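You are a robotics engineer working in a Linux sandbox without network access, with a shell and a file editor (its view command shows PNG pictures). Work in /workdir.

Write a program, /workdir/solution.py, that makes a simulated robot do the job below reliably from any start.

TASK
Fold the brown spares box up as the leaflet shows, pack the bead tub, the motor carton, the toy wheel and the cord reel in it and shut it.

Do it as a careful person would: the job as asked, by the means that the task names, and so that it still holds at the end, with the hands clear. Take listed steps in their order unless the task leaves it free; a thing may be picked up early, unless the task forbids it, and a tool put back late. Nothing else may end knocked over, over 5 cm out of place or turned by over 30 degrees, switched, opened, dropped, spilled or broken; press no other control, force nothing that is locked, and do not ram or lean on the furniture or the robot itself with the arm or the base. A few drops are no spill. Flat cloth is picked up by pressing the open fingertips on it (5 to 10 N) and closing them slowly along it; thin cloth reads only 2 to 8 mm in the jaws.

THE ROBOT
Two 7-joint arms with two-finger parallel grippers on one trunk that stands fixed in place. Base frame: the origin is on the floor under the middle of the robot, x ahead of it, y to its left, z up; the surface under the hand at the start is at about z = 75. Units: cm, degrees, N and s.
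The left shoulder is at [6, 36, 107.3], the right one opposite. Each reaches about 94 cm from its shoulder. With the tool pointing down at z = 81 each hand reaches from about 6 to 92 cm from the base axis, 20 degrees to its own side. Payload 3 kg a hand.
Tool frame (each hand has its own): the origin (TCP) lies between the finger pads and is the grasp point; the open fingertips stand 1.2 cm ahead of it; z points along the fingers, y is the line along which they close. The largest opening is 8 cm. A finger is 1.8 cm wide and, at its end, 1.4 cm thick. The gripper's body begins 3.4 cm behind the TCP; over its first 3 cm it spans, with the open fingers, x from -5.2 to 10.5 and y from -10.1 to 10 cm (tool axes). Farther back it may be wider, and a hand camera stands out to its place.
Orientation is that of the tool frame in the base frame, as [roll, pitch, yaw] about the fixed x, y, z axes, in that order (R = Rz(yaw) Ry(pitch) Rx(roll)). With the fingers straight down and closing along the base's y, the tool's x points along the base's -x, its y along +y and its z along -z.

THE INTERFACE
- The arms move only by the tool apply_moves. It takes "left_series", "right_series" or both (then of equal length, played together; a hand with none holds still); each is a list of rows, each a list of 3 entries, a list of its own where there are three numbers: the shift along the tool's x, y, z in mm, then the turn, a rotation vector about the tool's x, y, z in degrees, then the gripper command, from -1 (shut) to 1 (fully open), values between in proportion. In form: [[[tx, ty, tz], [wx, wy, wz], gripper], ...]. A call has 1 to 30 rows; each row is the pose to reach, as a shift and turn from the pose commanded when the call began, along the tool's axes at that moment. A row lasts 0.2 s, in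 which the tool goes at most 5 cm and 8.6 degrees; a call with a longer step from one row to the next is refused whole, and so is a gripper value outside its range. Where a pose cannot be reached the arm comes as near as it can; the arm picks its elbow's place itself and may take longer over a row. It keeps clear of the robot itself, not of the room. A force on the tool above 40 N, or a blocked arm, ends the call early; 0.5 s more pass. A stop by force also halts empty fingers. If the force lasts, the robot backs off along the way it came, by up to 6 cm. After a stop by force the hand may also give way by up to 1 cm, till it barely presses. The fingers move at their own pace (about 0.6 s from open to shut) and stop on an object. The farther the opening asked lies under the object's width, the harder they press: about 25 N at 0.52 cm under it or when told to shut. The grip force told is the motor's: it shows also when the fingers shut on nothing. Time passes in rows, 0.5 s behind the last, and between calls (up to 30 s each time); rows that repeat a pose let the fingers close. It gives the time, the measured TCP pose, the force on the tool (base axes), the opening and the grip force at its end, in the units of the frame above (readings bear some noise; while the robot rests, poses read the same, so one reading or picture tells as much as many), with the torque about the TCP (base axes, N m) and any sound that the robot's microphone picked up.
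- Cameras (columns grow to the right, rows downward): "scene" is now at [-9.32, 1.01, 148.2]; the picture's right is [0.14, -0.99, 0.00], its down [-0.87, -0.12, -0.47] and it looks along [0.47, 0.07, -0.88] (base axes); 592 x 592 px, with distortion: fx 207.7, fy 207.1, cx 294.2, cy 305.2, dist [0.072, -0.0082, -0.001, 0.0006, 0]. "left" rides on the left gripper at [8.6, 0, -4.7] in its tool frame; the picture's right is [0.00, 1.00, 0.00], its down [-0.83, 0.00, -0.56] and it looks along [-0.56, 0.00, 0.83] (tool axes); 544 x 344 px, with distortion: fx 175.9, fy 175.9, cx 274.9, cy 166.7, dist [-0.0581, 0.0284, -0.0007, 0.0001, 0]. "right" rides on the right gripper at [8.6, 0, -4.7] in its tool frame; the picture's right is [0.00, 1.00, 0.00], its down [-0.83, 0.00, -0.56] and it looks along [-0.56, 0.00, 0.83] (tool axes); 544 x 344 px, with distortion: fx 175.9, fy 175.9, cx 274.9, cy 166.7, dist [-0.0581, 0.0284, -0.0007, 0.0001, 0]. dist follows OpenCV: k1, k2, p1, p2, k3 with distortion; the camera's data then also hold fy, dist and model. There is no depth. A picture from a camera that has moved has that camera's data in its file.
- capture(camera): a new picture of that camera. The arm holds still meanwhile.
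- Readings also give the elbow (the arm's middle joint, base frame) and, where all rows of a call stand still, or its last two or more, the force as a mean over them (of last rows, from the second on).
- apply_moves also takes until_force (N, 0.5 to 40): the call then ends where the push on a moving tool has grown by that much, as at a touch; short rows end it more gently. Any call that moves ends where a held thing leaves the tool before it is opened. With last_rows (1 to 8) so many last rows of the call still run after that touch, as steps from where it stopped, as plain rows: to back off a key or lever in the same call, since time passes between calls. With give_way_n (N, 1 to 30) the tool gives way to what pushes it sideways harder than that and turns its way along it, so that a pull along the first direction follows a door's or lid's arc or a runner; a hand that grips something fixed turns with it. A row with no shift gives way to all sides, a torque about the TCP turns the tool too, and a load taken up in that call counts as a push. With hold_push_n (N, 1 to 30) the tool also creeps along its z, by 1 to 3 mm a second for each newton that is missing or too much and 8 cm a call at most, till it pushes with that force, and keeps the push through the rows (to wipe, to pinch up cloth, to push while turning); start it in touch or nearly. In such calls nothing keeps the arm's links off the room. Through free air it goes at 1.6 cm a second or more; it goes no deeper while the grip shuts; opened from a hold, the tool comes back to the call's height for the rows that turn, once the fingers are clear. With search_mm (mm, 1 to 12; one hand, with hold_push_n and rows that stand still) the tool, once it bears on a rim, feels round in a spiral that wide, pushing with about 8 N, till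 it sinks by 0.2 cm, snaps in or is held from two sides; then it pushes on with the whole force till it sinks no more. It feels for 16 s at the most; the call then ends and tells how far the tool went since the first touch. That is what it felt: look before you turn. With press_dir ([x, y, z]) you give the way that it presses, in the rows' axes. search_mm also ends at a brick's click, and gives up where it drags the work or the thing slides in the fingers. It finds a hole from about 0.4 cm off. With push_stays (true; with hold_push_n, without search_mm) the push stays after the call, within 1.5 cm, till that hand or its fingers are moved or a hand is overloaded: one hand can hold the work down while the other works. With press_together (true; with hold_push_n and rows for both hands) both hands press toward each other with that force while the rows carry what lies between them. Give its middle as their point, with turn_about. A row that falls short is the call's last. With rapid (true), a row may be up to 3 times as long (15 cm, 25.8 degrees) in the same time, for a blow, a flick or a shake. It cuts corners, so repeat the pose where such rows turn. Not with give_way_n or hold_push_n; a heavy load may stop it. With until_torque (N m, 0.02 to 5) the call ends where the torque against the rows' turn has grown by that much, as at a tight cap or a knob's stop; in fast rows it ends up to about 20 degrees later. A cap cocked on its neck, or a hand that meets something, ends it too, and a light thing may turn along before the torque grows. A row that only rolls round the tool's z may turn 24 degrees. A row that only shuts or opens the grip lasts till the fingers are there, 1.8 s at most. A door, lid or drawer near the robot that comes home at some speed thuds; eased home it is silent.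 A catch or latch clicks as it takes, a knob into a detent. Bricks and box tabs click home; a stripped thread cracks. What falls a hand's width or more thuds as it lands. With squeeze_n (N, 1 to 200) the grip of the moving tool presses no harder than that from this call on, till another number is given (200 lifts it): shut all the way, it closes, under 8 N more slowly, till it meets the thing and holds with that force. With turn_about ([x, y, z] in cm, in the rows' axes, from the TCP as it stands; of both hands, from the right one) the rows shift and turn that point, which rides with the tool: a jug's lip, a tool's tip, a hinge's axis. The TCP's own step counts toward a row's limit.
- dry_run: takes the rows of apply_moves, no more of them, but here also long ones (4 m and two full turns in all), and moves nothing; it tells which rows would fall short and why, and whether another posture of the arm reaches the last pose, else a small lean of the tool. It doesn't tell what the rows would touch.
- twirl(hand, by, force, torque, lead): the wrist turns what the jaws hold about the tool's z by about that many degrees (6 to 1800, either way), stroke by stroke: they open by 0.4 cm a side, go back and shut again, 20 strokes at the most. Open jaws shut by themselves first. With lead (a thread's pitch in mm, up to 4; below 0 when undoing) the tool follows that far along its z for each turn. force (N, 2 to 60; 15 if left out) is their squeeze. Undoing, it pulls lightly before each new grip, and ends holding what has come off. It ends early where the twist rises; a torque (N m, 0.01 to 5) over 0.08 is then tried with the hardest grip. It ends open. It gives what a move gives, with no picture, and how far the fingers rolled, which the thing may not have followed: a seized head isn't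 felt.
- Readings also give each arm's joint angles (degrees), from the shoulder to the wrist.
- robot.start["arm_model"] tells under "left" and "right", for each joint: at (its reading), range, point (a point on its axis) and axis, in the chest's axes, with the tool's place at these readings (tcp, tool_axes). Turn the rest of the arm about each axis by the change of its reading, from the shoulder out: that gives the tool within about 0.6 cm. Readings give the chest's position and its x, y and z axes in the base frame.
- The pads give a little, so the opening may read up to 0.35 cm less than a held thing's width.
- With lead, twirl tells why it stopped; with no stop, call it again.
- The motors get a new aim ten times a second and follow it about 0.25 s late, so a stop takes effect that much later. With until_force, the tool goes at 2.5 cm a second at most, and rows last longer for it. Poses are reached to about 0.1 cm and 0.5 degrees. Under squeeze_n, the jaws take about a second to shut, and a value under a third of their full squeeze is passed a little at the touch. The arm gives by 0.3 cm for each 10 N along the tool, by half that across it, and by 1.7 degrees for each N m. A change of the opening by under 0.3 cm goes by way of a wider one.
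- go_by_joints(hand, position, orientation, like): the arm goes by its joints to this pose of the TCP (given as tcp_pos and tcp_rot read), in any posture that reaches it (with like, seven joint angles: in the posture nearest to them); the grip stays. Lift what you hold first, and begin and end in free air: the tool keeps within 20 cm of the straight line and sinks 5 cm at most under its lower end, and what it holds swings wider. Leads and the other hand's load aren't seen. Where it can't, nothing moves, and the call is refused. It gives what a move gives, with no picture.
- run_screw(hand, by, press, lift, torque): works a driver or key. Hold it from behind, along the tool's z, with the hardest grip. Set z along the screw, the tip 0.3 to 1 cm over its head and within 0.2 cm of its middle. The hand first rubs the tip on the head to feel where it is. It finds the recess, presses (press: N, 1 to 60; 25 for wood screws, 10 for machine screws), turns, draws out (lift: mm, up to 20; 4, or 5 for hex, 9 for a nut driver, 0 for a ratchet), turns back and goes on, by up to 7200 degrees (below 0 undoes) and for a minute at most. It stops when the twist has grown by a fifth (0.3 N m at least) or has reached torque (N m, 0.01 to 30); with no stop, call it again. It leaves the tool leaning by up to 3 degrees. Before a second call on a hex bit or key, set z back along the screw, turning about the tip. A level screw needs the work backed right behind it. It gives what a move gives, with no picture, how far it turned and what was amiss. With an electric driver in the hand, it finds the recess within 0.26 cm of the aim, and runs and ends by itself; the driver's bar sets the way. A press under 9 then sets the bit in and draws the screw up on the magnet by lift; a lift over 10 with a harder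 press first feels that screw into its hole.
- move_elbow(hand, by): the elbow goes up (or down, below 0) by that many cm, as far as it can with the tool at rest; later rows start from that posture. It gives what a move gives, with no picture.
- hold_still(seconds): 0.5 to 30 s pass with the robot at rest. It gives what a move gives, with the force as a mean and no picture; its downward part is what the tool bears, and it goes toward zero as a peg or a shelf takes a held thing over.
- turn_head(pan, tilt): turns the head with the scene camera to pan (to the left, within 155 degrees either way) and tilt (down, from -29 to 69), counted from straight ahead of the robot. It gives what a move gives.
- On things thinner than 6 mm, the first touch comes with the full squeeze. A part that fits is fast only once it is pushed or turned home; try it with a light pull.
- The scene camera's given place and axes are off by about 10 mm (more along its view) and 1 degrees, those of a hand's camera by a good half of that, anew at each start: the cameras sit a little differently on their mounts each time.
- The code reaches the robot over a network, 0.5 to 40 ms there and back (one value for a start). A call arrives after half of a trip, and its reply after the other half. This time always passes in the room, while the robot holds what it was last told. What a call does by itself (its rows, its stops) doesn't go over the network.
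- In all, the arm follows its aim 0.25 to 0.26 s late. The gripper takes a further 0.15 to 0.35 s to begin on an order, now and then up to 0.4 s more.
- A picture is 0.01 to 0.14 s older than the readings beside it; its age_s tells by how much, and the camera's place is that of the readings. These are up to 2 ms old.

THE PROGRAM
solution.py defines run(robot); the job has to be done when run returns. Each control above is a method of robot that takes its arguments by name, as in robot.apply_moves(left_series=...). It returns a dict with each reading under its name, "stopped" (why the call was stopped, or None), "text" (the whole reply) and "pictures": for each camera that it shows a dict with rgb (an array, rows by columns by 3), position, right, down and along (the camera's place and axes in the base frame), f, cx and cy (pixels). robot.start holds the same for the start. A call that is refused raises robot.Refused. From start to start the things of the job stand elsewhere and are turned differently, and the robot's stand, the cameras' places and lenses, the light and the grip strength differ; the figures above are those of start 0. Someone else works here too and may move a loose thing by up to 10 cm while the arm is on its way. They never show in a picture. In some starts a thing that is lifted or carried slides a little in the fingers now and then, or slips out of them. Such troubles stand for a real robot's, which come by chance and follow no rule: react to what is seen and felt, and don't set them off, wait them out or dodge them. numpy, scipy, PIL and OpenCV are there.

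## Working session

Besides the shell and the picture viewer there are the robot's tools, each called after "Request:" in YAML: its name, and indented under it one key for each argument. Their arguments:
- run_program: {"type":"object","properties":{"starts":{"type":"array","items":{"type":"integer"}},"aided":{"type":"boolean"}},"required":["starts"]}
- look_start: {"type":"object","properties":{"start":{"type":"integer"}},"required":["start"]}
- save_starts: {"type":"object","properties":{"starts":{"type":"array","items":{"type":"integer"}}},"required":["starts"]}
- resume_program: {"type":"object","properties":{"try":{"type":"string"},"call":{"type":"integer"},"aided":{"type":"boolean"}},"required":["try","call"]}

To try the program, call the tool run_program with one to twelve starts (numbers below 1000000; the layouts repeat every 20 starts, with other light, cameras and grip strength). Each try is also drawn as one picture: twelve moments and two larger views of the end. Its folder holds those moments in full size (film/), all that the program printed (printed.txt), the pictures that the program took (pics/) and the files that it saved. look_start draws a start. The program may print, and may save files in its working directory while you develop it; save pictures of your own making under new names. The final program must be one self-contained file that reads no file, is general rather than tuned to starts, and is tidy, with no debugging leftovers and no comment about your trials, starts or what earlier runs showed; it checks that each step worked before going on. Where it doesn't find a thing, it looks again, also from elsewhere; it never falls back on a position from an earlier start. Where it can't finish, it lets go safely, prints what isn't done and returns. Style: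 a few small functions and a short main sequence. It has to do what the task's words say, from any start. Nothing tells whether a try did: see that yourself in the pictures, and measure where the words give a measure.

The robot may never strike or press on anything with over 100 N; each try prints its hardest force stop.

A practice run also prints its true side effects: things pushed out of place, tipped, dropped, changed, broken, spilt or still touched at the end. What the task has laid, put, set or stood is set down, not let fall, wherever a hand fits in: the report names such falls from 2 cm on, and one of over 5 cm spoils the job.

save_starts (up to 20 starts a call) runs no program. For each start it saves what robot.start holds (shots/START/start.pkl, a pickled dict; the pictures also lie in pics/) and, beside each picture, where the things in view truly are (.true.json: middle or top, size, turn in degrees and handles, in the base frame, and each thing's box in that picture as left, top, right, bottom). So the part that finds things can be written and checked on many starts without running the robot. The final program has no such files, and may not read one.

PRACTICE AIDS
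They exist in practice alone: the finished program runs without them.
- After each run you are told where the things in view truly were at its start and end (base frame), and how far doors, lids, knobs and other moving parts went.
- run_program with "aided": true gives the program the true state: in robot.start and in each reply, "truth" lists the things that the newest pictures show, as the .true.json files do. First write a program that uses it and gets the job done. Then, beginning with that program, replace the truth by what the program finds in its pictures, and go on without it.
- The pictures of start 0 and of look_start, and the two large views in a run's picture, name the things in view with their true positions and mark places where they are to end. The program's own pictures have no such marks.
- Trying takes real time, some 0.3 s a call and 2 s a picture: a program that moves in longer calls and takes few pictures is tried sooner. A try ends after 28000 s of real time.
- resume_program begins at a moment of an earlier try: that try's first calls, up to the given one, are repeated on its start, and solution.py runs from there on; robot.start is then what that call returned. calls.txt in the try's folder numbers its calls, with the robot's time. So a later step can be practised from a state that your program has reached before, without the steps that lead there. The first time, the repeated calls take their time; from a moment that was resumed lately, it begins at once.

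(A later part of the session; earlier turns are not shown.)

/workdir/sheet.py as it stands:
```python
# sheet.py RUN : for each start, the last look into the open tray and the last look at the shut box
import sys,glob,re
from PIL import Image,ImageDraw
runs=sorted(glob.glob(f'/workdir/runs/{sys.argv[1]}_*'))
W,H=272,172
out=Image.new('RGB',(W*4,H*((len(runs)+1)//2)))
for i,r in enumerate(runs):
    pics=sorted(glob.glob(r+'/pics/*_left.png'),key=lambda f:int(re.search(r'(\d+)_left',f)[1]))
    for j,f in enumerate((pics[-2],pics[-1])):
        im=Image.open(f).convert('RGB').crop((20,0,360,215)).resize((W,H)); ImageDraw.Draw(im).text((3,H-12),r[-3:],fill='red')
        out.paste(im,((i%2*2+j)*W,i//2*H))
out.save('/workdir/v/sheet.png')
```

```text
truly, at the start (base frame, cm): brown spares box middle [54.5, -4.3, 75.1], turned 1.0 degrees; bead tub middle [41.4, 32.3, 76.3], turned 101.0 degrees; brown spares box inside top [54.5, -4.1, 75.3], turned 1.0 degrees; motor carton middle [52.8, 41.9, 76.3], turned -71.0 degrees; toy wheel middle [65.0, -50.5, 76.0], turned 40.0 degrees; cord reel middle [43.5, -37.7, 76.3], turned 60.0 degrees; brown spares box right lid wing middle [64.2, 17.4, 75.1], turned to 0.0 degrees (shut 90.0, open 0.0); brown spares box lid middle [53.9, 16.8, 75.1], turned to 0.0 degrees (shut 90.0, open 0.0); brown spares box lid flap middle [53.7, 26.7, 75.1], turned to 0.0 degrees (shut 90.0, open 0.0); brown spares box inner wall middle [54.9, -21.0, 75.1], turned to -0.0 degrees (shut 90.0, open 0.0); brown spares box right back ear middle [65.5, 6.8, 75.1], turned to 0.0 degrees (shut 90.0, open 0.0); brown spares box wall top middle [54.8, -18.1, 75.1], turned to -0.0 degrees (shut 90.0, open 0.0); brown spares box front wall middle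 [54.7, -15.1, 75.1], turned to -0.0 degrees (shut 90.0, open 0.0); brown spares box back wall middle [54.2, 6.6, 75.1], turned to -0.0 degrees (shut 90.0, open 0.0); brown spares box left front ear middle [43.4, -15.3, 75.1], turned to -0.0 degrees (shut 90.0, open 0.0); brown spares box left lid wing middle [43.7, 16.9, 75.1], turned to 0.0 degrees (shut 90.0, open 0.0)
truly, at the end (base frame, cm): brown spares box middle [50.4, 0.1, 75.1], turned 0.0 degrees; brown spares box wall top middle [50.4, -7.8, 80.5], turned to 77.8 degrees (shut 90.0, open 0.0); brown spares box lid flap middle [50.4, -6.9, 78.1], turned to 86.9 degrees (shut 90.0, open 0.0); brown spares box inner wall middle [50.4, -7.4, 78.0], turned to 101.3 degrees (shut 90.0, open 0.0); brown spares box front wall middle [50.4, -8.1, 77.8], turned to 89.6 degrees (shut 90.0, open 0.0); brown spares box left front ear middle [44.7, -7.8, 77.8], turned to 89.6 degrees (shut 90.0, open 0.0); brown spares box lid middle [50.4, 0.8, 80.4], turned to 92.9 degrees (shut 90.0, open 0.0); brown spares box left lid wing middle [42.5, 0.4, 78.3], turned to 98.6 degrees (shut 90.0, open 0.0); brown spares box left side middle [41.7, 0.0, 77.8], turned to 89.5 degrees (shut 90.0, open 0.0); brown spares box right lid wing middle [58.3, 0.5, 78.3], turned to 98.5 degrees (shut 90.0, open 0.0); brown spares box back wall middle [50.3, 8.4, 77.8], turned to 87.7 degrees (shut 90.0, open 0.0); brown spares box right side middle [59.0, 0.2, 77.8], turned to 89.4 degrees (shut 90.0, open 0.0); brown spares box left back ear middle [44.6, 7.9, 77.8], turned to 89.5 degrees (shut 90.0, open 0.0); leaflet middle [87.4, -9.8, 88.3], turned -106.0 degrees
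truly, parts that move: brown spares box right lid wing turns from 90 (shut) to 0 (open) degrees: 0 at the start, 0 to 172 on the way, 98.5 at the end; brown spares box lid turns from 90 (shut) to 0 (open) degrees: 0 at the start, -1.1 to 92.9 on the way, 92.9 at the end; brown spares box lid flap turns from 90 (shut) to 0 (open) degrees: 0 at the start, 0 to 110 on the way, 86.9 at the end; brown spares box inner wall turns from 90 (shut) to 0 (open) degrees: -0 at the start, -0.4 to 123.1 on the way, 101.3 at the end; brown spares box right back ear turns from 90 (shut) to 0 (open) degrees: 0 at the start, -10 to 150.6 on the way, 89.7 at the end; brown spares box wall top turns from 90 (shut) to 0 (open) degrees: -0 at the start, -0.2 to 80.1 on the way, 77.8 at the end; brown spares box front wall turns from 90 (shut) to 0 (open) degrees: -0 at the start, -0.7 to 90.5 on the way, 89.6 at the end; brown spares box back wall turns from 90 (shut) to 0 (open) degrees: -0 at the start, -0.1 to 90.5 on the way, 87.7 at the end

start 248: the program ran to its end; ended at 821 s after 485 calls; force stops 1, the hardest at 40 N; side effects: none; picture: runs/113_start248/film.png
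truly, at the start (base frame, cm): brown spares box middle [50.3, -0.7, 75.1], turned -162.0 degrees; bead tub middle [47.4, 36.8, 76.3], turned 86.0 degrees; brown spares box inside top [50.3, -0.9, 75.3], turned -162.0 degrees; motor carton middle [53.0, 29.0, 76.3], turned 117.0 degrees; toy wheel middle [63.1, -49.3, 76.0], turned -92.0 degrees; cord reel middle [61.7, -37.5, 76.3], turned 33.0 degrees; brown spares box lid middle [56.8, -20.8, 75.1], turned to 0.0 degrees (shut 90.0, open 0.0); brown spares box lid flap middle [59.9, -30.2, 75.1], turned to 0.0 degrees (shut 90.0, open 0.0); brown spares box left lid wing middle [66.7, -18.0, 75.1], turned to 0.0 degrees (shut 90.0, open 0.0); brown spares box right lid wing middle [47.2, -24.3, 75.1], turned to 0.0 degrees (shut 90.0, open 0.0); brown spares box back wall middle [53.6, -11.0, 75.1], turned to -0.0 degrees (shut 90.0, open 0.0); brown spares box left front ear middle [57.7, 13.0, 75.1], turned to -0.0 degrees (shut 90.0, open 0.0); brown spares box left back ear middle [64.3, -7.4, 75.1], turned to 0.0 degrees (shut 90.0, open 0.0); leaflet middle [81.6, -7.3, 88.3], turned -94.0 degrees; brown spares box right back ear middle [42.9, -14.5, 75.1], turned to 0.0 degrees (shut 90.0, open 0.0); brown spares box inner wall middle [45.0, 15.2, 75.1], turned to -0.0 degrees (shut 90.0, open 0.0)
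truly, at the end (base frame, cm): brown spares box middle [50.3, -0.1, 75.1], turned -180.0 degrees; brown spares box wall top middle [50.3, 7.8, 80.5], turned to 78.2 degrees (shut 90.0, open 0.0); brown spares box lid flap middle [50.3, 7.0, 78.1], turned to 87.0 degrees (shut 90.0, open 0.0); brown spares box inner wall middle [50.3, 7.4, 78.0], turned to 100.8 degrees (shut 90.0, open 0.0); brown spares box front wall middle [50.3, 8.1, 77.8], turned to 89.6 degrees (shut 90.0, open 0.0); brown spares box right front ear middle [44.6, 7.8, 77.8], turned to 89.6 degrees (shut 90.0, open 0.0); brown spares box lid middle [50.3, -0.8, 80.4], turned to 92.8 degrees (shut 90.0, open 0.0); brown spares box right lid wing middle [42.4, -0.5, 78.4], turned to 98.3 degrees (shut 90.0, open 0.0); brown spares box right side middle [41.7, -0.1, 77.8], turned to 89.9 degrees (shut 90.0, open 0.0); brown spares box back wall middle [50.4, -8.3, 77.8], turned to 87.7 degrees (shut 90.0, open 0.0); brown spares box left side middle [59.0, 0.0, 77.8], turned to 89.4 degrees (shut 90.0, open 0.0); brown spares box right back ear middle [44.6, -7.9, 77.8], turned to 89.5 degrees (shut 90.0, open 0.0); leaflet middle [81.8, -7.3, 88.3], turned -93.0 degrees
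truly, parts that move: brown spares box lid turns from 90 (shut) to 0 (open) degrees: 0 at the start, -1.2 to 92.8 on the way, 92.8 at the end; brown spares box lid flap turns from 90 (shut) to 0 (open) degrees: 0 at the start, 0 to 109 on the way, 87 at the end; brown spares box left lid wing turns from 90 (shut) to 0 (open) degrees: 0 at the start, 0 to 172 on the way, 98 at the end; brown spares box right lid wing turns from 90 (shut) to 0 (open) degrees: 0 at the start, 0 to 172 on the way, 98.3 at the end; brown spares box back wall turns from 90 (shut) to 0 (open) degrees: -0 at the start, -0.3 to 90.5 on the way, 87.7 at the end; brown spares box left front ear turns from 90 (shut) to 0 (open) degrees: -0 at the start, -9.5 to 149.9 on the way, 89.6 at the end; brown spares box left back ear turns from 90 (shut) to 0 (open) degrees: 0 at the start, -9.7 to 150.2 on the way, 89.7 at the end; brown spares box right back ear turns from 90 (shut) to 0 (open) degrees: 0 at the start, -24.7 to 150.8 on the way, 89.5 at the end

start 249: the program ran to its end; ended at 814 s after 467 calls; force stops 0; side effects: none; picture: runs/113_start249/film.png
truly, at the start (base frame, cm): brown spares box middle [54.7, -4.1, 75.1], turned -19.0 degrees; bead tub middle [78.2, 32.5, 76.3], turned -49.0 degrees; brown spares box inside top [54.8, -3.9, 75.3], turned -19.0 degrees; motor carton middle [58.6, 34.1, 76.3], turned -40.0 degrees; toy wheel middle [63.2, -55.3, 76.0], turned 178.0 degrees; cord reel middle [53.5, -43.9, 76.3], turned 148.0 degrees; brown spares box right front ear middle [62.0, -17.9, 75.1], turned to -0.0 degrees (shut 90.0, open 0.0); brown spares box inner wall middle [49.3, -20.0, 75.1], turned to -0.0 degrees (shut 90.0, open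 0.0); brown spares box wall top middle [50.3, -17.2, 75.1], turned to -0.0 degrees (shut 90.0, open 0.0); brown spares box front wall middle [51.3, -14.3, 75.1], turned to -0.0 degrees (shut 90.0, open 0.0); brown spares box right side middle [65.5, -7.7, 75.1], turned to -0.0 degrees (shut 90.0, open 0.0); brown spares box lid flap middle [64.7, 25.2, 75.1], turned to 0.0 degrees (shut 90.0, open 0.0); brown spares box lid middle [61.5, 15.9, 75.1], turned to 0.0 degrees (shut 90.0, open 0.0); brown spares box left front ear middle [40.6, -10.6, 75.1], turned to -0.0 degrees (shut 90.0, open 0.0); leaflet middle [88.2, -20.0, 88.3], turned -91.0 degrees; brown spares box left lid wing middle [52.0, 19.5, 75.1], turned to 0.0 degrees (shut 90.0, open 0.0)
truly, at the end (base frame, cm): brown spares box middle [55.4, 0.1, 75.1], turned 0.0 degrees; brown spares box wall top middle [55.4, -7.8, 80.5], turned to 78.7 degrees (shut 90.0, open 0.0); brown spares box inner wall middle [55.4, -7.4, 78.0], turned to 100.4 degrees (shut 90.0, open 0.0); brown spares box front wall middle [55.4, -8.1, 77.8], turned to 89.6 degrees (shut 90.0, open 0.0); brown spares box lid flap middle [55.4, -6.9, 77.9], turned to 86.2 degrees (shut 90.0, open 0.0); brown spares box left front ear middle [49.7, -7.8, 77.8], turned to 89.6 degrees (shut 90.0, open 0.0); brown spares box lid middle [55.4, 0.8, 80.3], turned to 93.6 degrees (shut 90.0, open 0.0); brown spares box left lid wing middle [47.5, 0.5, 78.2], turned to 98.4 degrees (shut 90.0, open 0.0); brown spares box left side middle [46.7, 0.1, 77.8], turned to 89.7 degrees (shut 90.0, open 0.0); brown spares box right side middle [64.0, 0.1, 77.8], turned to 89.5 degrees (shut 90.0, open 0.0); brown spares box back wall middle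 [55.3, 8.4, 77.8], turned to 87.7 degrees (shut 90.0, open 0.0); brown spares box left back ear middle [49.6, 7.9, 77.8], turned to 89.5 degrees (shut 90.0, open 0.0); leaflet middle [88.2, -20.0, 88.3], turned -91.0 degrees
truly, parts that move: brown spares box right front ear turns from 90 (shut) to 0 (open) degrees: -0 at the start, -13.2 to 151.1 on the way, 89.6 at the end; brown spares box inner wall turns from 90 (shut) to 0 (open) degrees: -0 at the start, -0 to 124.2 on the way, 100.4 at the end; brown spares box wall top turns from 90 (shut) to 0 (open) degrees: -0 at the start, -0.2 to 81.4 on the way, 78.7 at the end; brown spares box front wall turns from 90 (shut) to 0 (open) degrees: -0 at the start, -0.9 to 90.5 on the way, 89.6 at the end; brown spares box right side turns from 90 (shut) to 0 (open) degrees: -0 at the start, -0.1 to 142.5 on the way, 89.5 at the end; brown spares box lid flap turns from 90 (shut) to 0 (open) degrees: 0 at the start, 0 to 109.9 on the way, 86.2 at the end; brown spares box lid turns from 90 (shut) to 0 (open) degrees: 0 at the start, -1.2 to 93.6 on the way, 93.6 at the end; brown spares box left front ear turns from 90 (shut) to 0 (open) degrees: -0 at the start, -24.4 to 148.8 on the way, 89.6 at the end

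start 250: the program ran to its end; ended at 844 s after 493 calls; force stops 0; side effects: none; picture: runs/113_start250/film.png
truly, at the start (base frame, cm): brown spares box middle [58.1, 2.8, 75.1], turned -171.0 degrees; bead tub middle [45.7, 29.5, 76.3], turned 27.0 degrees; brown spares box inside top [58.1, 2.7, 75.3], turned -171.0 degrees; motor carton middle [57.0, 36.5, 76.3], turned 45.0 degrees; toy wheel middle [44.3, -29.3, 76.0], turned -90.0 degrees; cord reel middle [62.5, -39.3, 76.3], turned -102.0 degrees; brown spares box inner wall middle [55.5, 19.4, 75.1], turned to -0.0 degrees (shut 90.0, open 0.0); brown spares box wall top middle [56.0, 16.5, 75.1], turned to -0.0 degrees (shut 90.0, open 0.0); brown spares box left front ear middle [67.6, 15.2, 75.1], turned to -0.0 degrees (shut 90.0, open 0.0); brown spares box front wall middle [56.4, 13.5, 75.1], turned to -0.0 degrees (shut 90.0, open 0.0); brown spares box lid flap middle [62.8, -27.8, 75.1], turned to 0.0 degrees (shut 90.0, open 0.0); brown spares box lid middle [61.3, -18.0, 75.1], turned to 0.0 degrees (shut 90.0, open 0.0); brown spares box right front ear middle [45.3, 11.7, 75.1], turned to -0.0 degrees (shut 90.0, open 0.0); brown spares box right lid wing middle [51.3, -19.9, 75.1], turned to 0.0 degrees (shut 90.0, open 0.0); brown spares box left side middle [69.3, 4.6, 75.1], turned to -0.0 degrees (shut 90.0, open 0.0); brown spares box left lid wing middle [71.5, -16.8, 75.1], turned to 0.0 degrees (shut 90.0, open 0.0)
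truly, at the end (base frame, cm): brown spares box middle [50.4, -0.2, 75.1], turned 180.0 degrees; brown spares box wall top middle [50.4, 7.6, 80.5], turned to 76.8 degrees (shut 90.0, open 0.0); brown spares box inner wall middle [50.4, 7.2, 78.0], turned to 102.3 degrees (shut 90.0, open 0.0); brown spares box front wall middle [50.4, 7.9, 77.8], turned to 89.6 degrees (shut 90.0, open 0.0); brown spares box lid flap middle [50.4, 6.8, 77.9], turned to 86.4 degrees (shut 90.0, open 0.0); brown spares box right front ear middle [44.7, 7.6, 77.8], turned to 89.6 degrees (shut 90.0, open 0.0); brown spares box lid middle [50.4, -0.9, 80.3], turned to 93.4 degrees (shut 90.0, open 0.0); brown spares box right lid wing middle [42.5, -0.6, 78.3], turned to 98.7 degrees (shut 90.0, open 0.0); brown spares box right side middle [41.7, -0.2, 77.8], turned to 89.8 degrees (shut 90.0, open 0.0); brown spares box back wall middle [50.3, -8.5, 77.8], turned to 87.7 degrees (shut 90.0, open 0.0); brown spares box left side middle [59.0, -0.3, 77.8], turned to 89.4 degrees (shut 90.0, open 0.0); brown spares box right back ear middle [44.6, -8.1, 77.8], turned to 89.5 degrees (shut 90.0, open 0.0); leaflet middle [87.7, -11.2, 88.3], turned -75.0 degrees
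truly, parts that move: brown spares box inner wall turns from 90 (shut) to 0 (open) degrees: -0 at the start, -0.1 to 124.1 on the way, 102.3 at the end; brown spares box wall top turns from 90 (shut) to 0 (open) degrees: -0 at the start, -0.1 to 79.5 on the way, 76.8 at the end; brown spares box left front ear turns from 90 (shut) to 0 (open) degrees: -0 at the start, -9.8 to 148.8 on the way, 89.6 at the end; brown spares box front wall turns from 90 (shut) to 0 (open) degrees: -0 at the start, -0.7 to 90.5 on the way, 89.6 at the end; brown spares box lid flap turns from 90 (shut) to 0 (open) degrees: 0 at the start, 0 to 110.8 on the way, 86.4 at the end; brown spares box lid turns from 90 (shut) to 0 (open) degrees: 0 at the start, -1.2 to 93.4 on the way, 93.4 at the end; brown spares box right front ear turns from 90 (shut) to 0 (open) degrees: -0 at the start, -24.4 to 150.4 on the way, 89.6 at the end; brown spares box right lid wing turns from 90 (shut) to 0 (open) degrees: 0 at the start, 0 to 172 on the way, 98.7 at the end

start 252: the program ran to its end; ended at 858 s after 500 calls; force stops 0; side effects: none; picture: runs/113_start252/film.png
truly, at the start (base frame, cm): brown spares box middle [49.7, 8.2, 75.1], turned 175.0 degrees; bead tub middle [48.4, 40.5, 76.3], turned 13.0 degrees; brown spares box inside top [49.7, 8.0, 75.3], turned 175.0 degrees; motor carton middle [35.8, 42.0, 76.3], turned 74.0 degrees; toy wheel middle [44.5, -33.2, 76.0], turned -82.0 degrees; cord reel middle [37.2, -27.4, 76.3], turned 156.0 degrees; brown spares box left lid wing middle [58.0, -14.0, 75.1], turned to 0.0 degrees (shut 90.0, open 0.0); brown spares box lid flap middle [47.0, -22.6, 75.1], turned to 0.0 degrees (shut 90.0, open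 0.0); leaflet middle [79.8, -4.1, 88.3], turned -86.0 degrees; brown spares box lid middle [47.9, -12.8, 75.1], turned to 0.0 degrees (shut 90.0, open 0.0); brown spares box left back ear middle [60.0, -3.5, 75.1], turned to 0.0 degrees (shut 90.0, open 0.0); brown spares box inner wall middle [51.1, 24.9, 75.1], turned to -0.0 degrees (shut 90.0, open 0.0); brown spares box right front ear middle [39.3, 19.9, 75.1], turned to -0.0 degrees (shut 90.0, open 0.0); brown spares box wall top middle [50.9, 22.0, 75.1], turned to -0.0 degrees (shut 90.0, open 0.0); brown spares box front wall middle [50.6, 19.0, 75.1], turned to -0.0 degrees (shut 90.0, open 0.0); brown spares box back wall middle [48.8, -2.6, 75.1], turned to -0.0 degrees (shut 90.0, open 0.0)
truly, at the end (base frame, cm): brown spares box middle [45.2, -0.2, 75.1], turned 180.0 degrees; brown spares box wall top middle [45.3, 7.6, 80.5], turned to 76.9 degrees (shut 90.0, open 0.0); brown spares box inner wall middle [45.3, 7.3, 78.0], turned to 102.2 degrees (shut 90.0, open 0.0); brown spares box front wall middle [45.3, 8.0, 77.8], turned to 89.6 degrees (shut 90.0, open 0.0); brown spares box lid flap middle [45.3, 6.8, 78.0], turned to 86.6 degrees (shut 90.0, open 0.0); brown spares box right front ear middle [39.5, 7.7, 77.8], turned to 89.6 degrees (shut 90.0, open 0.0); brown spares box lid middle [45.2, -0.9, 80.3], turned to 93.2 degrees (shut 90.0, open 0.0); brown spares box right lid wing middle [37.3, -0.6, 78.3], turned to 98.6 degrees (shut 90.0, open 0.0); brown spares box right side middle [36.6, -0.2, 77.8], turned to 89.6 degrees (shut 90.0, open 0.0); brown spares box left lid wing middle [53.2, -0.6, 78.3], turned to 97.5 degrees (shut 90.0, open 0.0); brown spares box back wall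 middle [45.2, -8.5, 77.8], turned to 87.7 degrees (shut 90.0, open 0.0); brown spares box left side middle [53.9, -0.2, 77.8], turned to 89.4 degrees (shut 90.0, open 0.0); brown spares box right back ear middle [39.5, -8.0, 77.8], turned to 89.5 degrees (shut 90.0, open 0.0); leaflet middle [79.8, -4.1, 88.3], turned -86.0 degrees
truly, parts that move: brown spares box left lid wing turns from 90 (shut) to 0 (open) degrees: 0 at the start, 0 to 172 on the way, 97.5 at the end; brown spares box lid flap turns from 90 (shut) to 0 (open) degrees: 0 at the start, 0 to 108 on the way, 86.6 at the end; brown spares box lid turns from 90 (shut) to 0 (open) degrees: 0 at the start, -1.2 to 93.2 on the way, 93.2 at the end; brown spares box left back ear turns from 90 (shut) to 0 (open) degrees: 0 at the start, -10.3 to 150.9 on the way, 89.8 at the end; brown spares box inner wall turns from 90 (shut) to 0 (open) degrees: -0 at the start, -0.3 to 124.8 on the way, 102.2 at the end; brown spares box right front ear turns from 90 (shut) to 0 (open) degrees: -0 at the start, -22.9 to 149.4 on the way, 89.6 at the end; brown spares box wall top turns from 90 (shut) to 0 (open) degrees: -0 at the start, -0.2 to 79.9 on the way, 76.9 at the end; brown spares box front wall turns from 90 (shut) to 0 (open) degrees: -0 at the start, -1.1 to 90.5 on the way, 89.6 at the end

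start 254: the program ran to its end; ended at 828 s after 486 calls; force stops 0; side effects: none; picture: runs/113_start254/film.png
truly, at the start (base frame, cm): brown spares box middle [53.2, 8.8, 75.1], turned 134.0 degrees; bead tub middle [43.8, 41.8, 76.3], turned 68.0 degrees; brown spares box inside top [53.0, 8.7, 75.3], turned 134.0 degrees; motor carton middle [52.9, 38.1, 76.3], turned 40.0 degrees; toy wheel middle [41.3, -27.0, 76.0], turned -117.0 degrees; cord reel middle [63.8, -29.6, 76.3], turned 22.0 degrees; brown spares box inner wall middle [65.3, 20.4, 75.1], turned to -0.0 degrees (shut 90.0, open 0.0); brown spares box right front ear middle [53.1, 24.4, 75.1], turned to -0.0 degrees (shut 90.0, open 0.0); brown spares box wall top middle [63.1, 18.4, 75.1], turned to -0.0 degrees (shut 90.0, open 0.0); brown spares box front wall middle [61.0, 16.3, 75.1], turned to -0.0 degrees (shut 90.0, open 0.0); brown spares box right side middle [45.3, 17.0, 75.1], turned to 0.0 degrees (shut 90.0, open 0.0); brown spares box left back ear middle [53.2, -6.8, 75.1], turned to 0.0 degrees (shut 90.0, open 0.0); brown spares box left front ear middle [68.7, 8.1, 75.1], turned to -0.0 degrees (shut 90.0, open 0.0); leaflet middle [86.9, -5.9, 88.3], turned -85.0 degrees; brown spares box left side middle [61.0, 0.6, 75.1], turned to -0.0 degrees (shut 90.0, open 0.0); brown spares box left lid wing middle [44.8, -13.5, 75.1], turned to 0.0 degrees (shut 90.0, open 0.0)
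truly, at the end (base frame, cm): brown spares box middle [50.3, -0.2, 75.1], turned -180.0 degrees; brown spares box wall top middle [50.2, 7.7, 80.5], turned to 79.2 degrees (shut 90.0, open 0.0); brown spares box lid flap middle [50.2, 6.8, 78.1], turned to 86.9 degrees (shut 90.0, open 0.0); brown spares box inner wall middle [50.2, 7.3, 78.0], turned to 99.9 degrees (shut 90.0, open 0.0); brown spares box front wall middle [50.2, 8.0, 77.8], turned to 89.6 degrees (shut 90.0, open 0.0); brown spares box right front ear middle [44.5, 7.6, 77.8], turned to 89.6 degrees (shut 90.0, open 0.0); brown spares box lid middle [50.3, -0.9, 80.4], turned to 92.9 degrees (shut 90.0, open 0.0); brown spares box right lid wing middle [42.4, -0.6, 78.3], turned to 98.5 degrees (shut 90.0, open 0.0); brown spares box right side middle [41.6, -0.2, 77.8], turned to 89.4 degrees (shut 90.0, open 0.0); brown spares box back wall middle [50.3, -8.5, 77.8], turned to 87.7 degrees (shut 90.0, open 0.0); brown spares box left side middle [58.9, -0.2, 77.8], turned to 89.4 degrees (shut 90.0, open 0.0); brown spares box right back ear middle [44.5, -8.1, 77.8], turned to 89.5 degrees (shut 90.0, open 0.0)
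truly, parts that move: brown spares box inner wall turns from 90 (shut) to 0 (open) degrees: -0 at the start, -0 to 124.6 on the way, 99.9 at the end; brown spares box right front ear turns from 90 (shut) to 0 (open) degrees: -0 at the start, -27 to 150.1 on the way, 89.6 at the end; brown spares box wall top turns from 90 (shut) to 0 (open) degrees: -0 at the start, -0.2 to 81.2 on the way, 79.2 at the end; brown spares box front wall turns from 90 (shut) to 0 (open) degrees: -0 at the start, -1.4 to 90.5 on the way, 89.6 at the end; brown spares box right side turns from 90 (shut) to 0 (open) degrees: 0 at the start, -0.2 to 145.9 on the way, 89.4 at the end; brown spares box left back ear turns from 90 (shut) to 0 (open) degrees: 0 at the start, -10.1 to 149.3 on the way, 89.8 at the end; brown spares box left front ear turns from 90 (shut) to 0 (open) degrees: -0 at the start, -9.9 to 149.2 on the way, 89.6 at the end; brown spares box left side turns from 90 (shut) to 0 (open) degrees: -0 at the start, -0.1 to 140.9 on the way, 89.4 at the end
```

```bash
cd /workdir && python3 sheet.py 113; for d in runs/113_start*; do echo "== $d"; cat $d/printed.txt | head -20; done
```

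```text
== runs/113_start240
== runs/113_start241
== runs/113_start242
== runs/113_start243
== runs/113_start244
== runs/113_start245
== runs/113_start246
== runs/113_start248
== runs/113_start249
== runs/113_start250
== runs/113_start252
== runs/113_start254
```

View /workdir/v/sheet.png

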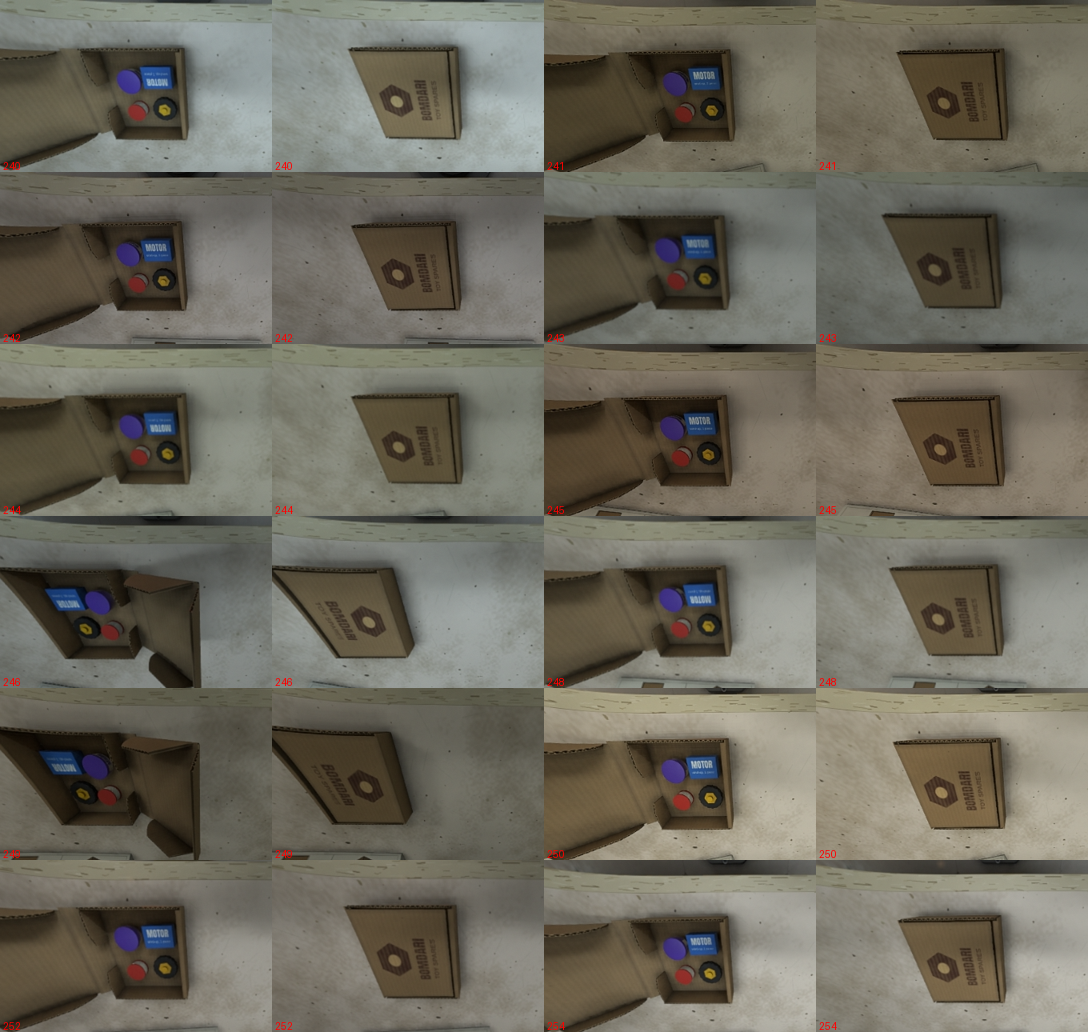

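```bash
cd /workdir && sed -n 1,430p solution.py
```

```text
"""Fold the spares box as its leaflet shows, pack the four things in it and shut it.

Box frame: origin on the bench under the middle of the floor, v toward the lid, u across
(toward the robot while the lid points sideways). Units are cm and degrees.
"""
import re
from contextlib import suppress
from functools import partial

import cv2
import numpy as np
from scipy.optimize import least_squares
from scipy.spatial.transform import Rotation

U, V, UP = np.eye(3)
HANDS = {'left': 1, 'right': -1}
NATURAL_POSTURE = [0, 0, 0, 130, 0, 50, 0]
BENCH = 75.0
CARD = 0.3


class Stuck(Exception):
    """A step did not work."""


def vec(*values):
    return np.array(values if len(values) > 1 else values[0], float)


def sin(degrees):
    return np.sin(np.radians(degrees))


def cos(degrees):
    return np.cos(np.radians(degrees))


def rot(axis, degrees):
    cross = np.cross(np.eye(3), axis)
    return np.eye(3) + sin(degrees) * cross + (1 - cos(degrees)) * cross @ cross


def frame(z, x):
    """Tool axes with the fingers along z and the camera toward x."""
    y = np.cross(z, x) / np.linalg.norm(np.cross(z, x))
    return np.column_stack([np.cross(y, z), y, z])


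def span(first, last, step=6):
    return np.linspace(first, last, int(abs(last - first) / step) + 2)


def expect(condition, trouble):
    if not condition:
        raise Stuck(trouble)


# ---------------------------------------------------------------- the box

def both_halves(*corners):
    return [(-u, v) for u, v in corners[::-1]] + list(corners)


def die_cut():
    """name: (parent, point on the crease, direction away from it, outline), in the flat."""
    panels = {
        'floor': (None, None, None, both_halves((8.65, -8.15), (8.65, 8.17))),
        'front': ('floor', (0, -8.15), -V, both_halves((8.5, -8.15), (8.5, -13.45))),
        'top': ('front', (0, -13.45), -V, both_halves((8.35, -13.45), (8.35, -14.12))),
        'inner': ('top', (0, -14.12), -V, both_halves((8.35, -14.12), (8.05, -19.25))),
        'back': ('floor', (0, 8.17), V, both_halves((8.5, 8.17), (8.5, 13.47))),
        'lid': ('back', (0, 13.47), V, both_halves((8.2, 13.47), (8.2, 28.78))),
        'flap': ('lid', (0, 28.78), V, both_halves((7.7, 28.78), (6.5, 33.15)))}
    for s in (1, -1):
        side = [(8.65, -7.82), (13.95, -7.82), (13.95, 7.82), (8.65, 7.82)]
        ear = [(8.8, 7.82), (13.75, 7.82), (13.75, 11.9), (12.8, 13.8), (8.8, 13.8)]
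        wing = [(8.2, 13.9), (9.9, 14.9), (11.3, 16.5), (12.6, 18.9), (12.6, 26.3), (8.2, 28)]
        panels['side', s] = ('floor', (8.65 * s, 0), s * U, [(u * s, v) for u, v in side])
        panels['wing', s] = ('lid', (8.2 * s, 0), s * U, [(u * s, v) for u, v in wing])
        for e in (1, -1):
            panels['ear', s, e] = (('side', s), (0, 7.82 * e), e * V,
                                   [(u * s, v * e) for u, v in ear])
    return panels


PANELS = die_cut()


class Box:
    """Place and crease angles of the box; side is 1 with the lid to the robot's right."""

    def __init__(self, x, y, yaw, side, folds=None):
        self.x, self.y, self.yaw, self.side = x, y, yaw, side
        self.folds = {name: 0.0 for name in PANELS} | (folds or {})
        self.origin = vec(x, y, BENCH)
        self.axes = rot(UP, yaw) @ np.diag([-1.0, -side, 1.0])
        self.front_hand, self.lid_hand = list(HANDS)[::side]

    def at(self, x, y, yaw):
        return Box(x, y, yaw, self.side, self.folds)

    def toward(self, goal, share):
        here, there = vec(self.x, self.y, self.yaw), vec(goal.x, goal.y, goal.yaw)
        return self.at(*here + share * (there - here))

    def folded(self, folds):
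        return Box(self.x, self.y, self.yaw, self.side, self.folds | folds)

    def point(self, *uvz):
        return self.origin + vec(*uvz) @ self.axes.T

    def local(self, point):
        return (point - self.origin) @ self.axes

    def tool(self, point, z, x, opening=None):
        """Waypoint for a hand from its place and axes in the box frame."""
        return self.point(point), frame(self.axes @ z, self.axes @ x), opening

    def panel_frames(self):
        """For each panel the turn and shift that take flat points to the base frame."""
        frames = {}
        for name, (parent, crease, away, _) in PANELS.items():
            if parent is None:
                frames[name] = self.axes, self.origin
                continue
            axes, shift = frames[parent]
            pivot, turn = vec(*crease, CARD / 2), rot(np.cross(away, UP), self.folds[name])
            frames[name] = axes @ turn, shift + axes @ (pivot - turn @ pivot)
        return frames

    def place(self, flat_points):
        """Base-frame positions of {panel: points in the flat}, in one array."""
        frames = self.panel_frames()
        return np.vstack([points @ frames[name][0].T + frames[name][1]
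                          for name, points in flat_points.items()])


# ---------------------------------------------------------------- seeing

class View:
    """A hand camera's picture, with its colours relative to the bench."""

    def __init__(self, picture, hand, bench_tint=None):
        self.hand, self.picture = hand, picture
        self.rgb = picture['rgb'].astype(np.float32)
        self.mount = np.zeros(6)
        logs = np.log(cv2.GaussianBlur(self.rgb, (0, 0), 0.8) + 4)
        tint = logs[..., :1] - logs[..., 1:]
        if bench_tint is None:
            grid = np.mgrid[48:72:1, 0:45:1, 0:1].reshape(3, -1).T * (1, HANDS[hand], 1)
            pixels = self.project(grid + BENCH * UP)
            light = sample(logs, pixels).sum(-1)
            bench_tint = np.median(sample(tint, pixels)[light > np.percentile(light, 70)], axis=0)
        self.bench_tint = bench_tint
        self.red_green, self.red_blue = np.moveaxis(tint - bench_tint, -1, 0)
        self.brown = (np.clip((self.red_blue - 0.1) / 0.12, 0, 1) * (self.red_blue < 0.7)
                      * np.clip((self.red_green - 0.02) / 0.04, 0, 1))

    def project(self, points, mount=None):
        """Pixels of base-frame points; mount is the camera's shift and turn on its bracket."""
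        p, mount = self.picture, self.mount if mount is None else mount
        local = (points - p['position']) @ vec(p['right'], p['down'], p['along']).T - mount[:3]
        local = local @ Rotation.from_rotvec(mount[3:], degrees=True).as_matrix()
        x, y = np.moveaxis(np.clip(local[..., :2] / np.maximum(local[..., 2:], 1), -2, 2), -1, 0)
        k1, k2, p1, p2, k3 = p['dist']
        r = x * x + y * y
        gain = 1 + r * (k1 + r * (k2 + r * k3))
        return np.stack([p['cx'] + p['f'] * (x * gain + 2 * p1 * x * y + p2 * (r + 2 * x * x)),
                         p['cy'] + p['fy'] * (y * gain + p1 * (r + 2 * y * y) + 2 * p2 * x * y)], -1)

    def shows(self, pixels, margin=0):
        size = vec(self.brown.shape[::-1])
        return np.all((pixels > margin) & (pixels < size - 1 - margin), axis=-1)


def sample(image, pixels):
    rows = pixels.astype(np.float32).reshape(len(pixels), -1, 2)
    values = cv2.remap(image, rows, None, cv2.INTER_LINEAR)
    return values.reshape(pixels.shape[:-1] + image.shape[2:])


def rim_points(outline, step=0.8):
    """Points along a panel's edges on both faces, each followed by one a little farther on."""
    corners = np.column_stack([outline, np.zeros(len(outline))])
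    pairs = []
    for a, b in zip(corners, np.roll(corners, -1, axis=0)):
        count = int(np.linalg.norm(b - a) / step) + 1
        pairs += [[a + (b - a) * (i + k) / count + z * UP for k in (0.5, 0.6)]
                  for z in (0, CARD) for i in range(count)]
    return np.reshape(pairs, (-1, 3))


def face_points(outline, step=1.5):
    grid = np.mgrid[-13.5:14:step, -19:34:step].reshape(2, -1).T
    inside = [cv2.pointPolygonTest(np.float32(outline), tuple(p), False) > 0 for p in grid]
    return np.column_stack([grid, np.full(len(grid), CARD / 2)])[inside]


RIMS = {name: rim_points(panel[3]) for name, panel in PANELS.items()}
FACES = {name: face_points(panel[3]) for name, panel in PANELS.items()}


def silhouette(view, box, zoom=3):
    """Mask of the modelled box in a view, enlarged by zoom."""
    mask = np.zeros(np.multiply(view.brown.shape, zoom), np.uint8)
    for name, (axes, shift) in box.panel_frames().items():
        corners = np.pad(PANELS[name][3], ((0, 0), (0, 1)))
        points = np.vstack([corners, corners + CARD * UP, RIMS[name]]) @ axes.T + shift
        hull = cv2.convexHull(np.round(view.project(points) * zoom).astype(np.int32))
        cv2.fillConvexPoly(mask, hull, 1)
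    return mask


def contour(view, box):
    """Indices, pixels and outward normals of the rim points that lie on the silhouette."""
    pixels, onward = view.project(box.place(RIMS)).reshape(-1, 2, 2).transpose(1, 0, 2)
    along = onward - pixels
    normals = along[:, ::-1] * (1, -1) / (np.linalg.norm(along, axis=1, keepdims=True) + 1e-9)
    mask = silhouette(view, box).astype(np.float32)
    covered = lambda *steps: np.mean([sample(mask, 3 * (pixels + k * normals)) for k in steps], 0)
    normals[covered(1, 3) > covered(-1, -3)] *= -1
    free = (covered(0.6, 2, 4) < 0.1) & (covered(-1, -3) > 0.9) & view.shows(pixels, 6)
    return np.flatnonzero(free), pixels[free], normals[free]


def card_edges(view, box, reach):
    """Where the card really ends near the modelled contour: indices, pixels, normals."""
    index, pixels, normals = contour(view, box)
    if not len(index):
        return index, pixels, normals
    ray = lambda start, steps: start[:, None] + normals[:, None] * steps[:, None]
    steps = np.arange(-reach - 3.0, reach + 4)
    brown = sample(view.brown, ray(pixels, steps))
    drop = cv2.filter2D(brown, -1, np.float32([[1, 1, 1, 0, -1, -1, -1]]) / 3)[:, 3:-3]
    best = np.argmax(drop - 0.01 * abs(steps[3:-3]), axis=1)
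    pixels = pixels + normals * steps[3 + best, None]
    colours = sample(view.rgb, ray(pixels, np.arange(-3, 3.1, 0.5)))
    inside, outside = colours[:, :2].mean(1, keepdims=True), colours[:, -2:].mean(1, keepdims=True)
    contrast = np.sum((inside - outside) ** 2, -1) + 1
    card = np.clip(np.sum((colours - outside) * (inside - outside), -1) / contrast, 0, 1)
    pixels = pixels + normals * (card.sum(1, keepdims=True) / 2 - 3.25)
    good = (drop.max(1) > 0.5) & view.shows(pixels, 4) & (outside.sum((1, 2)) > inside.sum((1, 2)))
    return index[good], pixels[good], normals[good]


def search(views, box, reach, step, turns):
    """The place near the box's supposed one at which it covers most brown."""
    shifts = np.mgrid[-reach:reach + 0.1:step, -reach:reach + 0.1:step, 0:1].reshape(3, -1).T
    scores = []
    for turn in turns:
        points = box.at(box.x, box.y, box.yaw + turn).place(FACES)[::3] + shifts[:, None]
        brown = np.max([sample(view.brown, view.project(points)) for view in views], axis=0)
        scores.append(brown.mean(1) - 0.004 * np.linalg.norm(shifts, axis=1) / step)
    turn, shift = np.unravel_index(np.argmax(scores), np.shape(scores))
    return box.at(*(box.origin + shifts[shift])[:2], box.yaw + turns[turn])


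def fit(views, box, loose=None, calibrate=False):
    """Fit the box's place, its loose creases {name: doubt} and, if asked, the camera mounts.

    Returns the box and the share of its contour that agrees with the pictures.
    """
    loose = loose or {}
    start = vec([box.x, box.y, box.yaw] + [box.folds[name] for name in loose] + [0] * 12 * calibrate)
    doubt = vec([3, 3, 10] + list(loose.values()) + [0.5] * 12 * calibrate)

    def unpack(values):
        mounts = dict(zip(HANDS, values[-12:].reshape(2, 6))) if calibrate else {}
        return box.at(*values[:3]).folded(dict(zip(loose, values[3:]))), mounts

    def misfit(values):
        trial, mounts = unpack(values)
        rims = trial.place(RIMS)[::2]
        return np.concatenate([
            np.sum((view.project(rims[index], mounts.get(view.hand)) - pixels) * normals, 1)
            for view, (index, pixels, normals) in zip(views, edges)])

    values = start
    for reach in (14, 10, 6, 4, 3):
        edges = [card_edges(view, unpack(values)[0], reach) for view in views]
        soften = lambda e: np.sign(e) * np.sqrt(np.log1p((e * 4 / reach) ** 2)) * reach / 4
        values = least_squares(lambda v: np.append(soften(misfit(v)), (v - start) / doubt),
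                               values, x_scale=doubt, max_nfev=6).x
        for view in views:
            view.mount = unpack(values)[1].get(view.hand, view.mount)
    found = unpack(values)[0]
    expected = sum(len(contour(view, found)[0]) for view in views)
    return found, np.sum(abs(misfit(values)) < 1.5) / max(expected, 50)


def borne_out(views, box, name, former):
    """False if the pictures show that panel at its former angle rather than as the box has it."""
    votes = []
    for view in views:
        now, before = (silhouette(view, b, 1) for b in (box, box.folded({name: former})))
        votes.extend(((view.brown > 0.5) == now)[now != before])
    return abs(box.folds[name] - former) < 25 or len(votes) < 30 or np.mean(votes) > 0.6


def find_blank(views, side):
    """The flat blank, anywhere on the bench before the robot, supposing its lid to that side."""
    rough = search(views, Box(56, 0, 0, side), 27, 3, np.arange(-90, 91, 10))
    return search(views, rough, 3, 1, np.arange(-8, 9, 4))


# name: tint of its top (red over green, red over blue), that patch's sides, height, width in the jaws
THINGS = {
    'bead tub': ((0.18, -0.7), (4.6, 4.6), 2.6, 4.6),
    'motor carton': ((-0.48, -1.0), (4.0, 5.6), 2.6, 4.0),
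    'toy wheel': ((0.2, 1.4), (2.6, 2.8), 2.0, 5.4),
    'cord reel': ((0.8, 0.84), (3.8, 3.8), 2.6, 3.8)}


def likeness(view, name, pixels):
    """How strongly the pixels have the colour of the thing's top: about 1, and 0 for other hues."""
    tint = THINGS[name][0]
    seen = sample(np.dstack([view.red_green, view.red_blue]), pixels) / np.dot(tint, tint)
    return seen @ tint * (abs(seen @ (tint[1], -tint[0])) < 0.25)


def spot(views, name, base=0.0, step=0.15):
    """A thing's (x, y, direction of its long side) by the colour of its top, or None."""
    _, sides, height, _ = THINGS[name]
    grid = np.mgrid[15:98:step, -80:80:step, 0:1][..., 0].transpose(1, 2, 0)
    found = []
    for view in views:
        pixels = view.project(grid + (BENCH + base + height) * UP)
        seen = likeness(view, name, pixels)
        blobs, _ = cv2.findContours(np.uint8(seen > 0.55), cv2.RETR_EXTERNAL, cv2.CHAIN_APPROX_NONE)
        for blob in blobs:
            left, top, width, length = cv2.boundingRect(blob)
            if seen[top:top + length, left:left + width].max() < 0.75:
                continue
            corners = cv2.boxPoints(cv2.minAreaRect(blob))[:, ::-1] * step + grid[0, 0, :2]
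            short, long = sorted(np.diff(corners[:3], axis=0), key=np.linalg.norm)
            misfit = abs(np.log((np.linalg.norm([short, long], axis=1) + step) / sides)).sum()
            if misfit < 0.8 and view.shows(pixels[blob[:, 0, 1], blob[:, 0, 0]], 3).all():
                found.append((misfit, *corners.mean(0), np.degrees(np.arctan2(*long[::-1]))))
    return vec(min(found)[1:]) if found else None


def find_edge(views):
    """The x of the bench's front edge, along which runs a pale yellow strip."""
    grid = np.mgrid[15:55:0.1, -50:50:0.5, 0:1][..., 0].transpose(1, 2, 0) + BENCH * UP
    yellow = []
    for view in views:
        pixels = view.project(grid)
        hidden = (sample(view.brown, pixels) > 0.3) | ~view.shows(pixels, 3)
        yellow.append(np.ma.array(sample(view.red_blue - 2.5 * view.red_green, pixels), mask=hidden))
    profile = np.ma.median(np.ma.hstack(yellow), axis=1).filled(0)
    strip = np.minimum(*[np.correlate(profile, np.repeat(weights, [8, 24, 8]))
                         for weights in ([-1 / 8, 1 / 24, 0], [0, 1 / 24, -1 / 8])])
    expect(strip.max() > 0.025, 'the edge of the bench was not found')
    return grid[np.argmax(strip) + 8, 0, 0]


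# ---------------------------------------------------------------- moving

class Arms:
    """Both hands. A waypoint is (point, tool axes, opening); None keeps what was there."""

    def __init__(self, robot):
        self.robot, self.readings = robot, dict(robot.start)
        self.aim = {hand: (*self.pose(hand), self.width(hand)) for hand in HANDS}
        self.tints, self.mounts = {}, {hand: np.zeros(6) for hand in HANDS}
        self.bench_edge, self.heard = None, ''

    def pose(self, hand):
        turn = Rotation.from_euler('xyz', self.readings[hand + '_tcp_rot'], degrees=True)
        return vec(self.readings[hand + '_tcp_pos']), turn.as_matrix()

    def width(self, hand):
        return min(self.readings[hand + '_width'], 8)

    def force(self, hand):
        return vec(self.readings[hand + '_ft_force'])

    def note(self, reply, touching=()):
        """Take in a reply; after a stop the aims are where the hands stand."""
        self.readings.update(reply)
        self.heard += reply['text'].partition('heard:')[2].partition('\n')[0]
        if reply['stopped']:
            for hand in HANDS if 'measured one' in reply['text'] else touching:
                self.aim[hand] = *self.pose(hand), self.aim[hand][2]
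        return reply['stopped']

    def rows(self, paths, speed, turn):
        """The paths cut into steps of 0.2 s, each a waypoint for every hand that moves."""
        rows = [{hand: self.aim[hand] for hand in paths}]
        for goals in zip(*paths.values()):
            legs = {}
            for hand, goal in zip(paths, goals):
                start = rows[-1][hand]
                point, axes, opening = (a if b is None else b for a, b in zip(start, goal))
                swing = Rotation.from_matrix(start[1].T @ axes).as_rotvec(degrees=True)
                legs[hand] = start, point - start[0], swing, opening
            seconds = max(max(np.linalg.norm(shift) / speed, np.linalg.norm(swing) / turn)
                          for _, shift, swing, _ in legs.values())
            for k in np.linspace(0, 1, int(seconds / 0.2) + 2)[1:]:
                rows.append({hand: (start[0] + k * shift, start[1] @ Rotation.from_rotvec(
                    k * swing, degrees=True).as_matrix(), opening)
                    for hand, (start, shift, swing, opening) in legs.items()})
        return rows[1:]

    def relative(self, hand, waypoint):
        (origin, axes, _), (point, new_axes, opening) = self.aim[hand], waypoint
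        swing = Rotation.from_matrix(axes.T @ new_axes).as_rotvec(degrees=True)
        return [((point - origin) @ axes * 10).tolist(), swing.tolist(), float(opening / 4 - 1)]

    def move(self, paths, speed=20, turn=42, load=False, exact=True, **options):
        """Follow {hand: waypoints}. True if a touch, or the loss of a load, ended it early."""
        rows = self.rows(paths, speed, turn)
        while rows:
            batch = rows[:30]
            series = {f'{hand}_series': [self.relative(hand, row[hand]) for row in batch]
                      for hand in paths}
            self.aim.update(batch[-1])
            stopped = self.note(self.robot.apply_moves(**series, **options), paths)
            if stopped and 'left the tool' in stopped and not load:
                row = int(re.search(r'row (\d+)', stopped)[1])
                return self.move({hand: [r[hand] for r in rows[min(row, len(rows) - 1):]]
                                  for hand in paths}, speed, turn, load, exact, **options)
            if stopped:
                expect('limit' not in stopped and 'blocked' not in stopped, 'a hand met something')
                return True
            for hand in paths:
                self.check_arrival(hand, exact)
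            rows = rows[30:]
        return False
```

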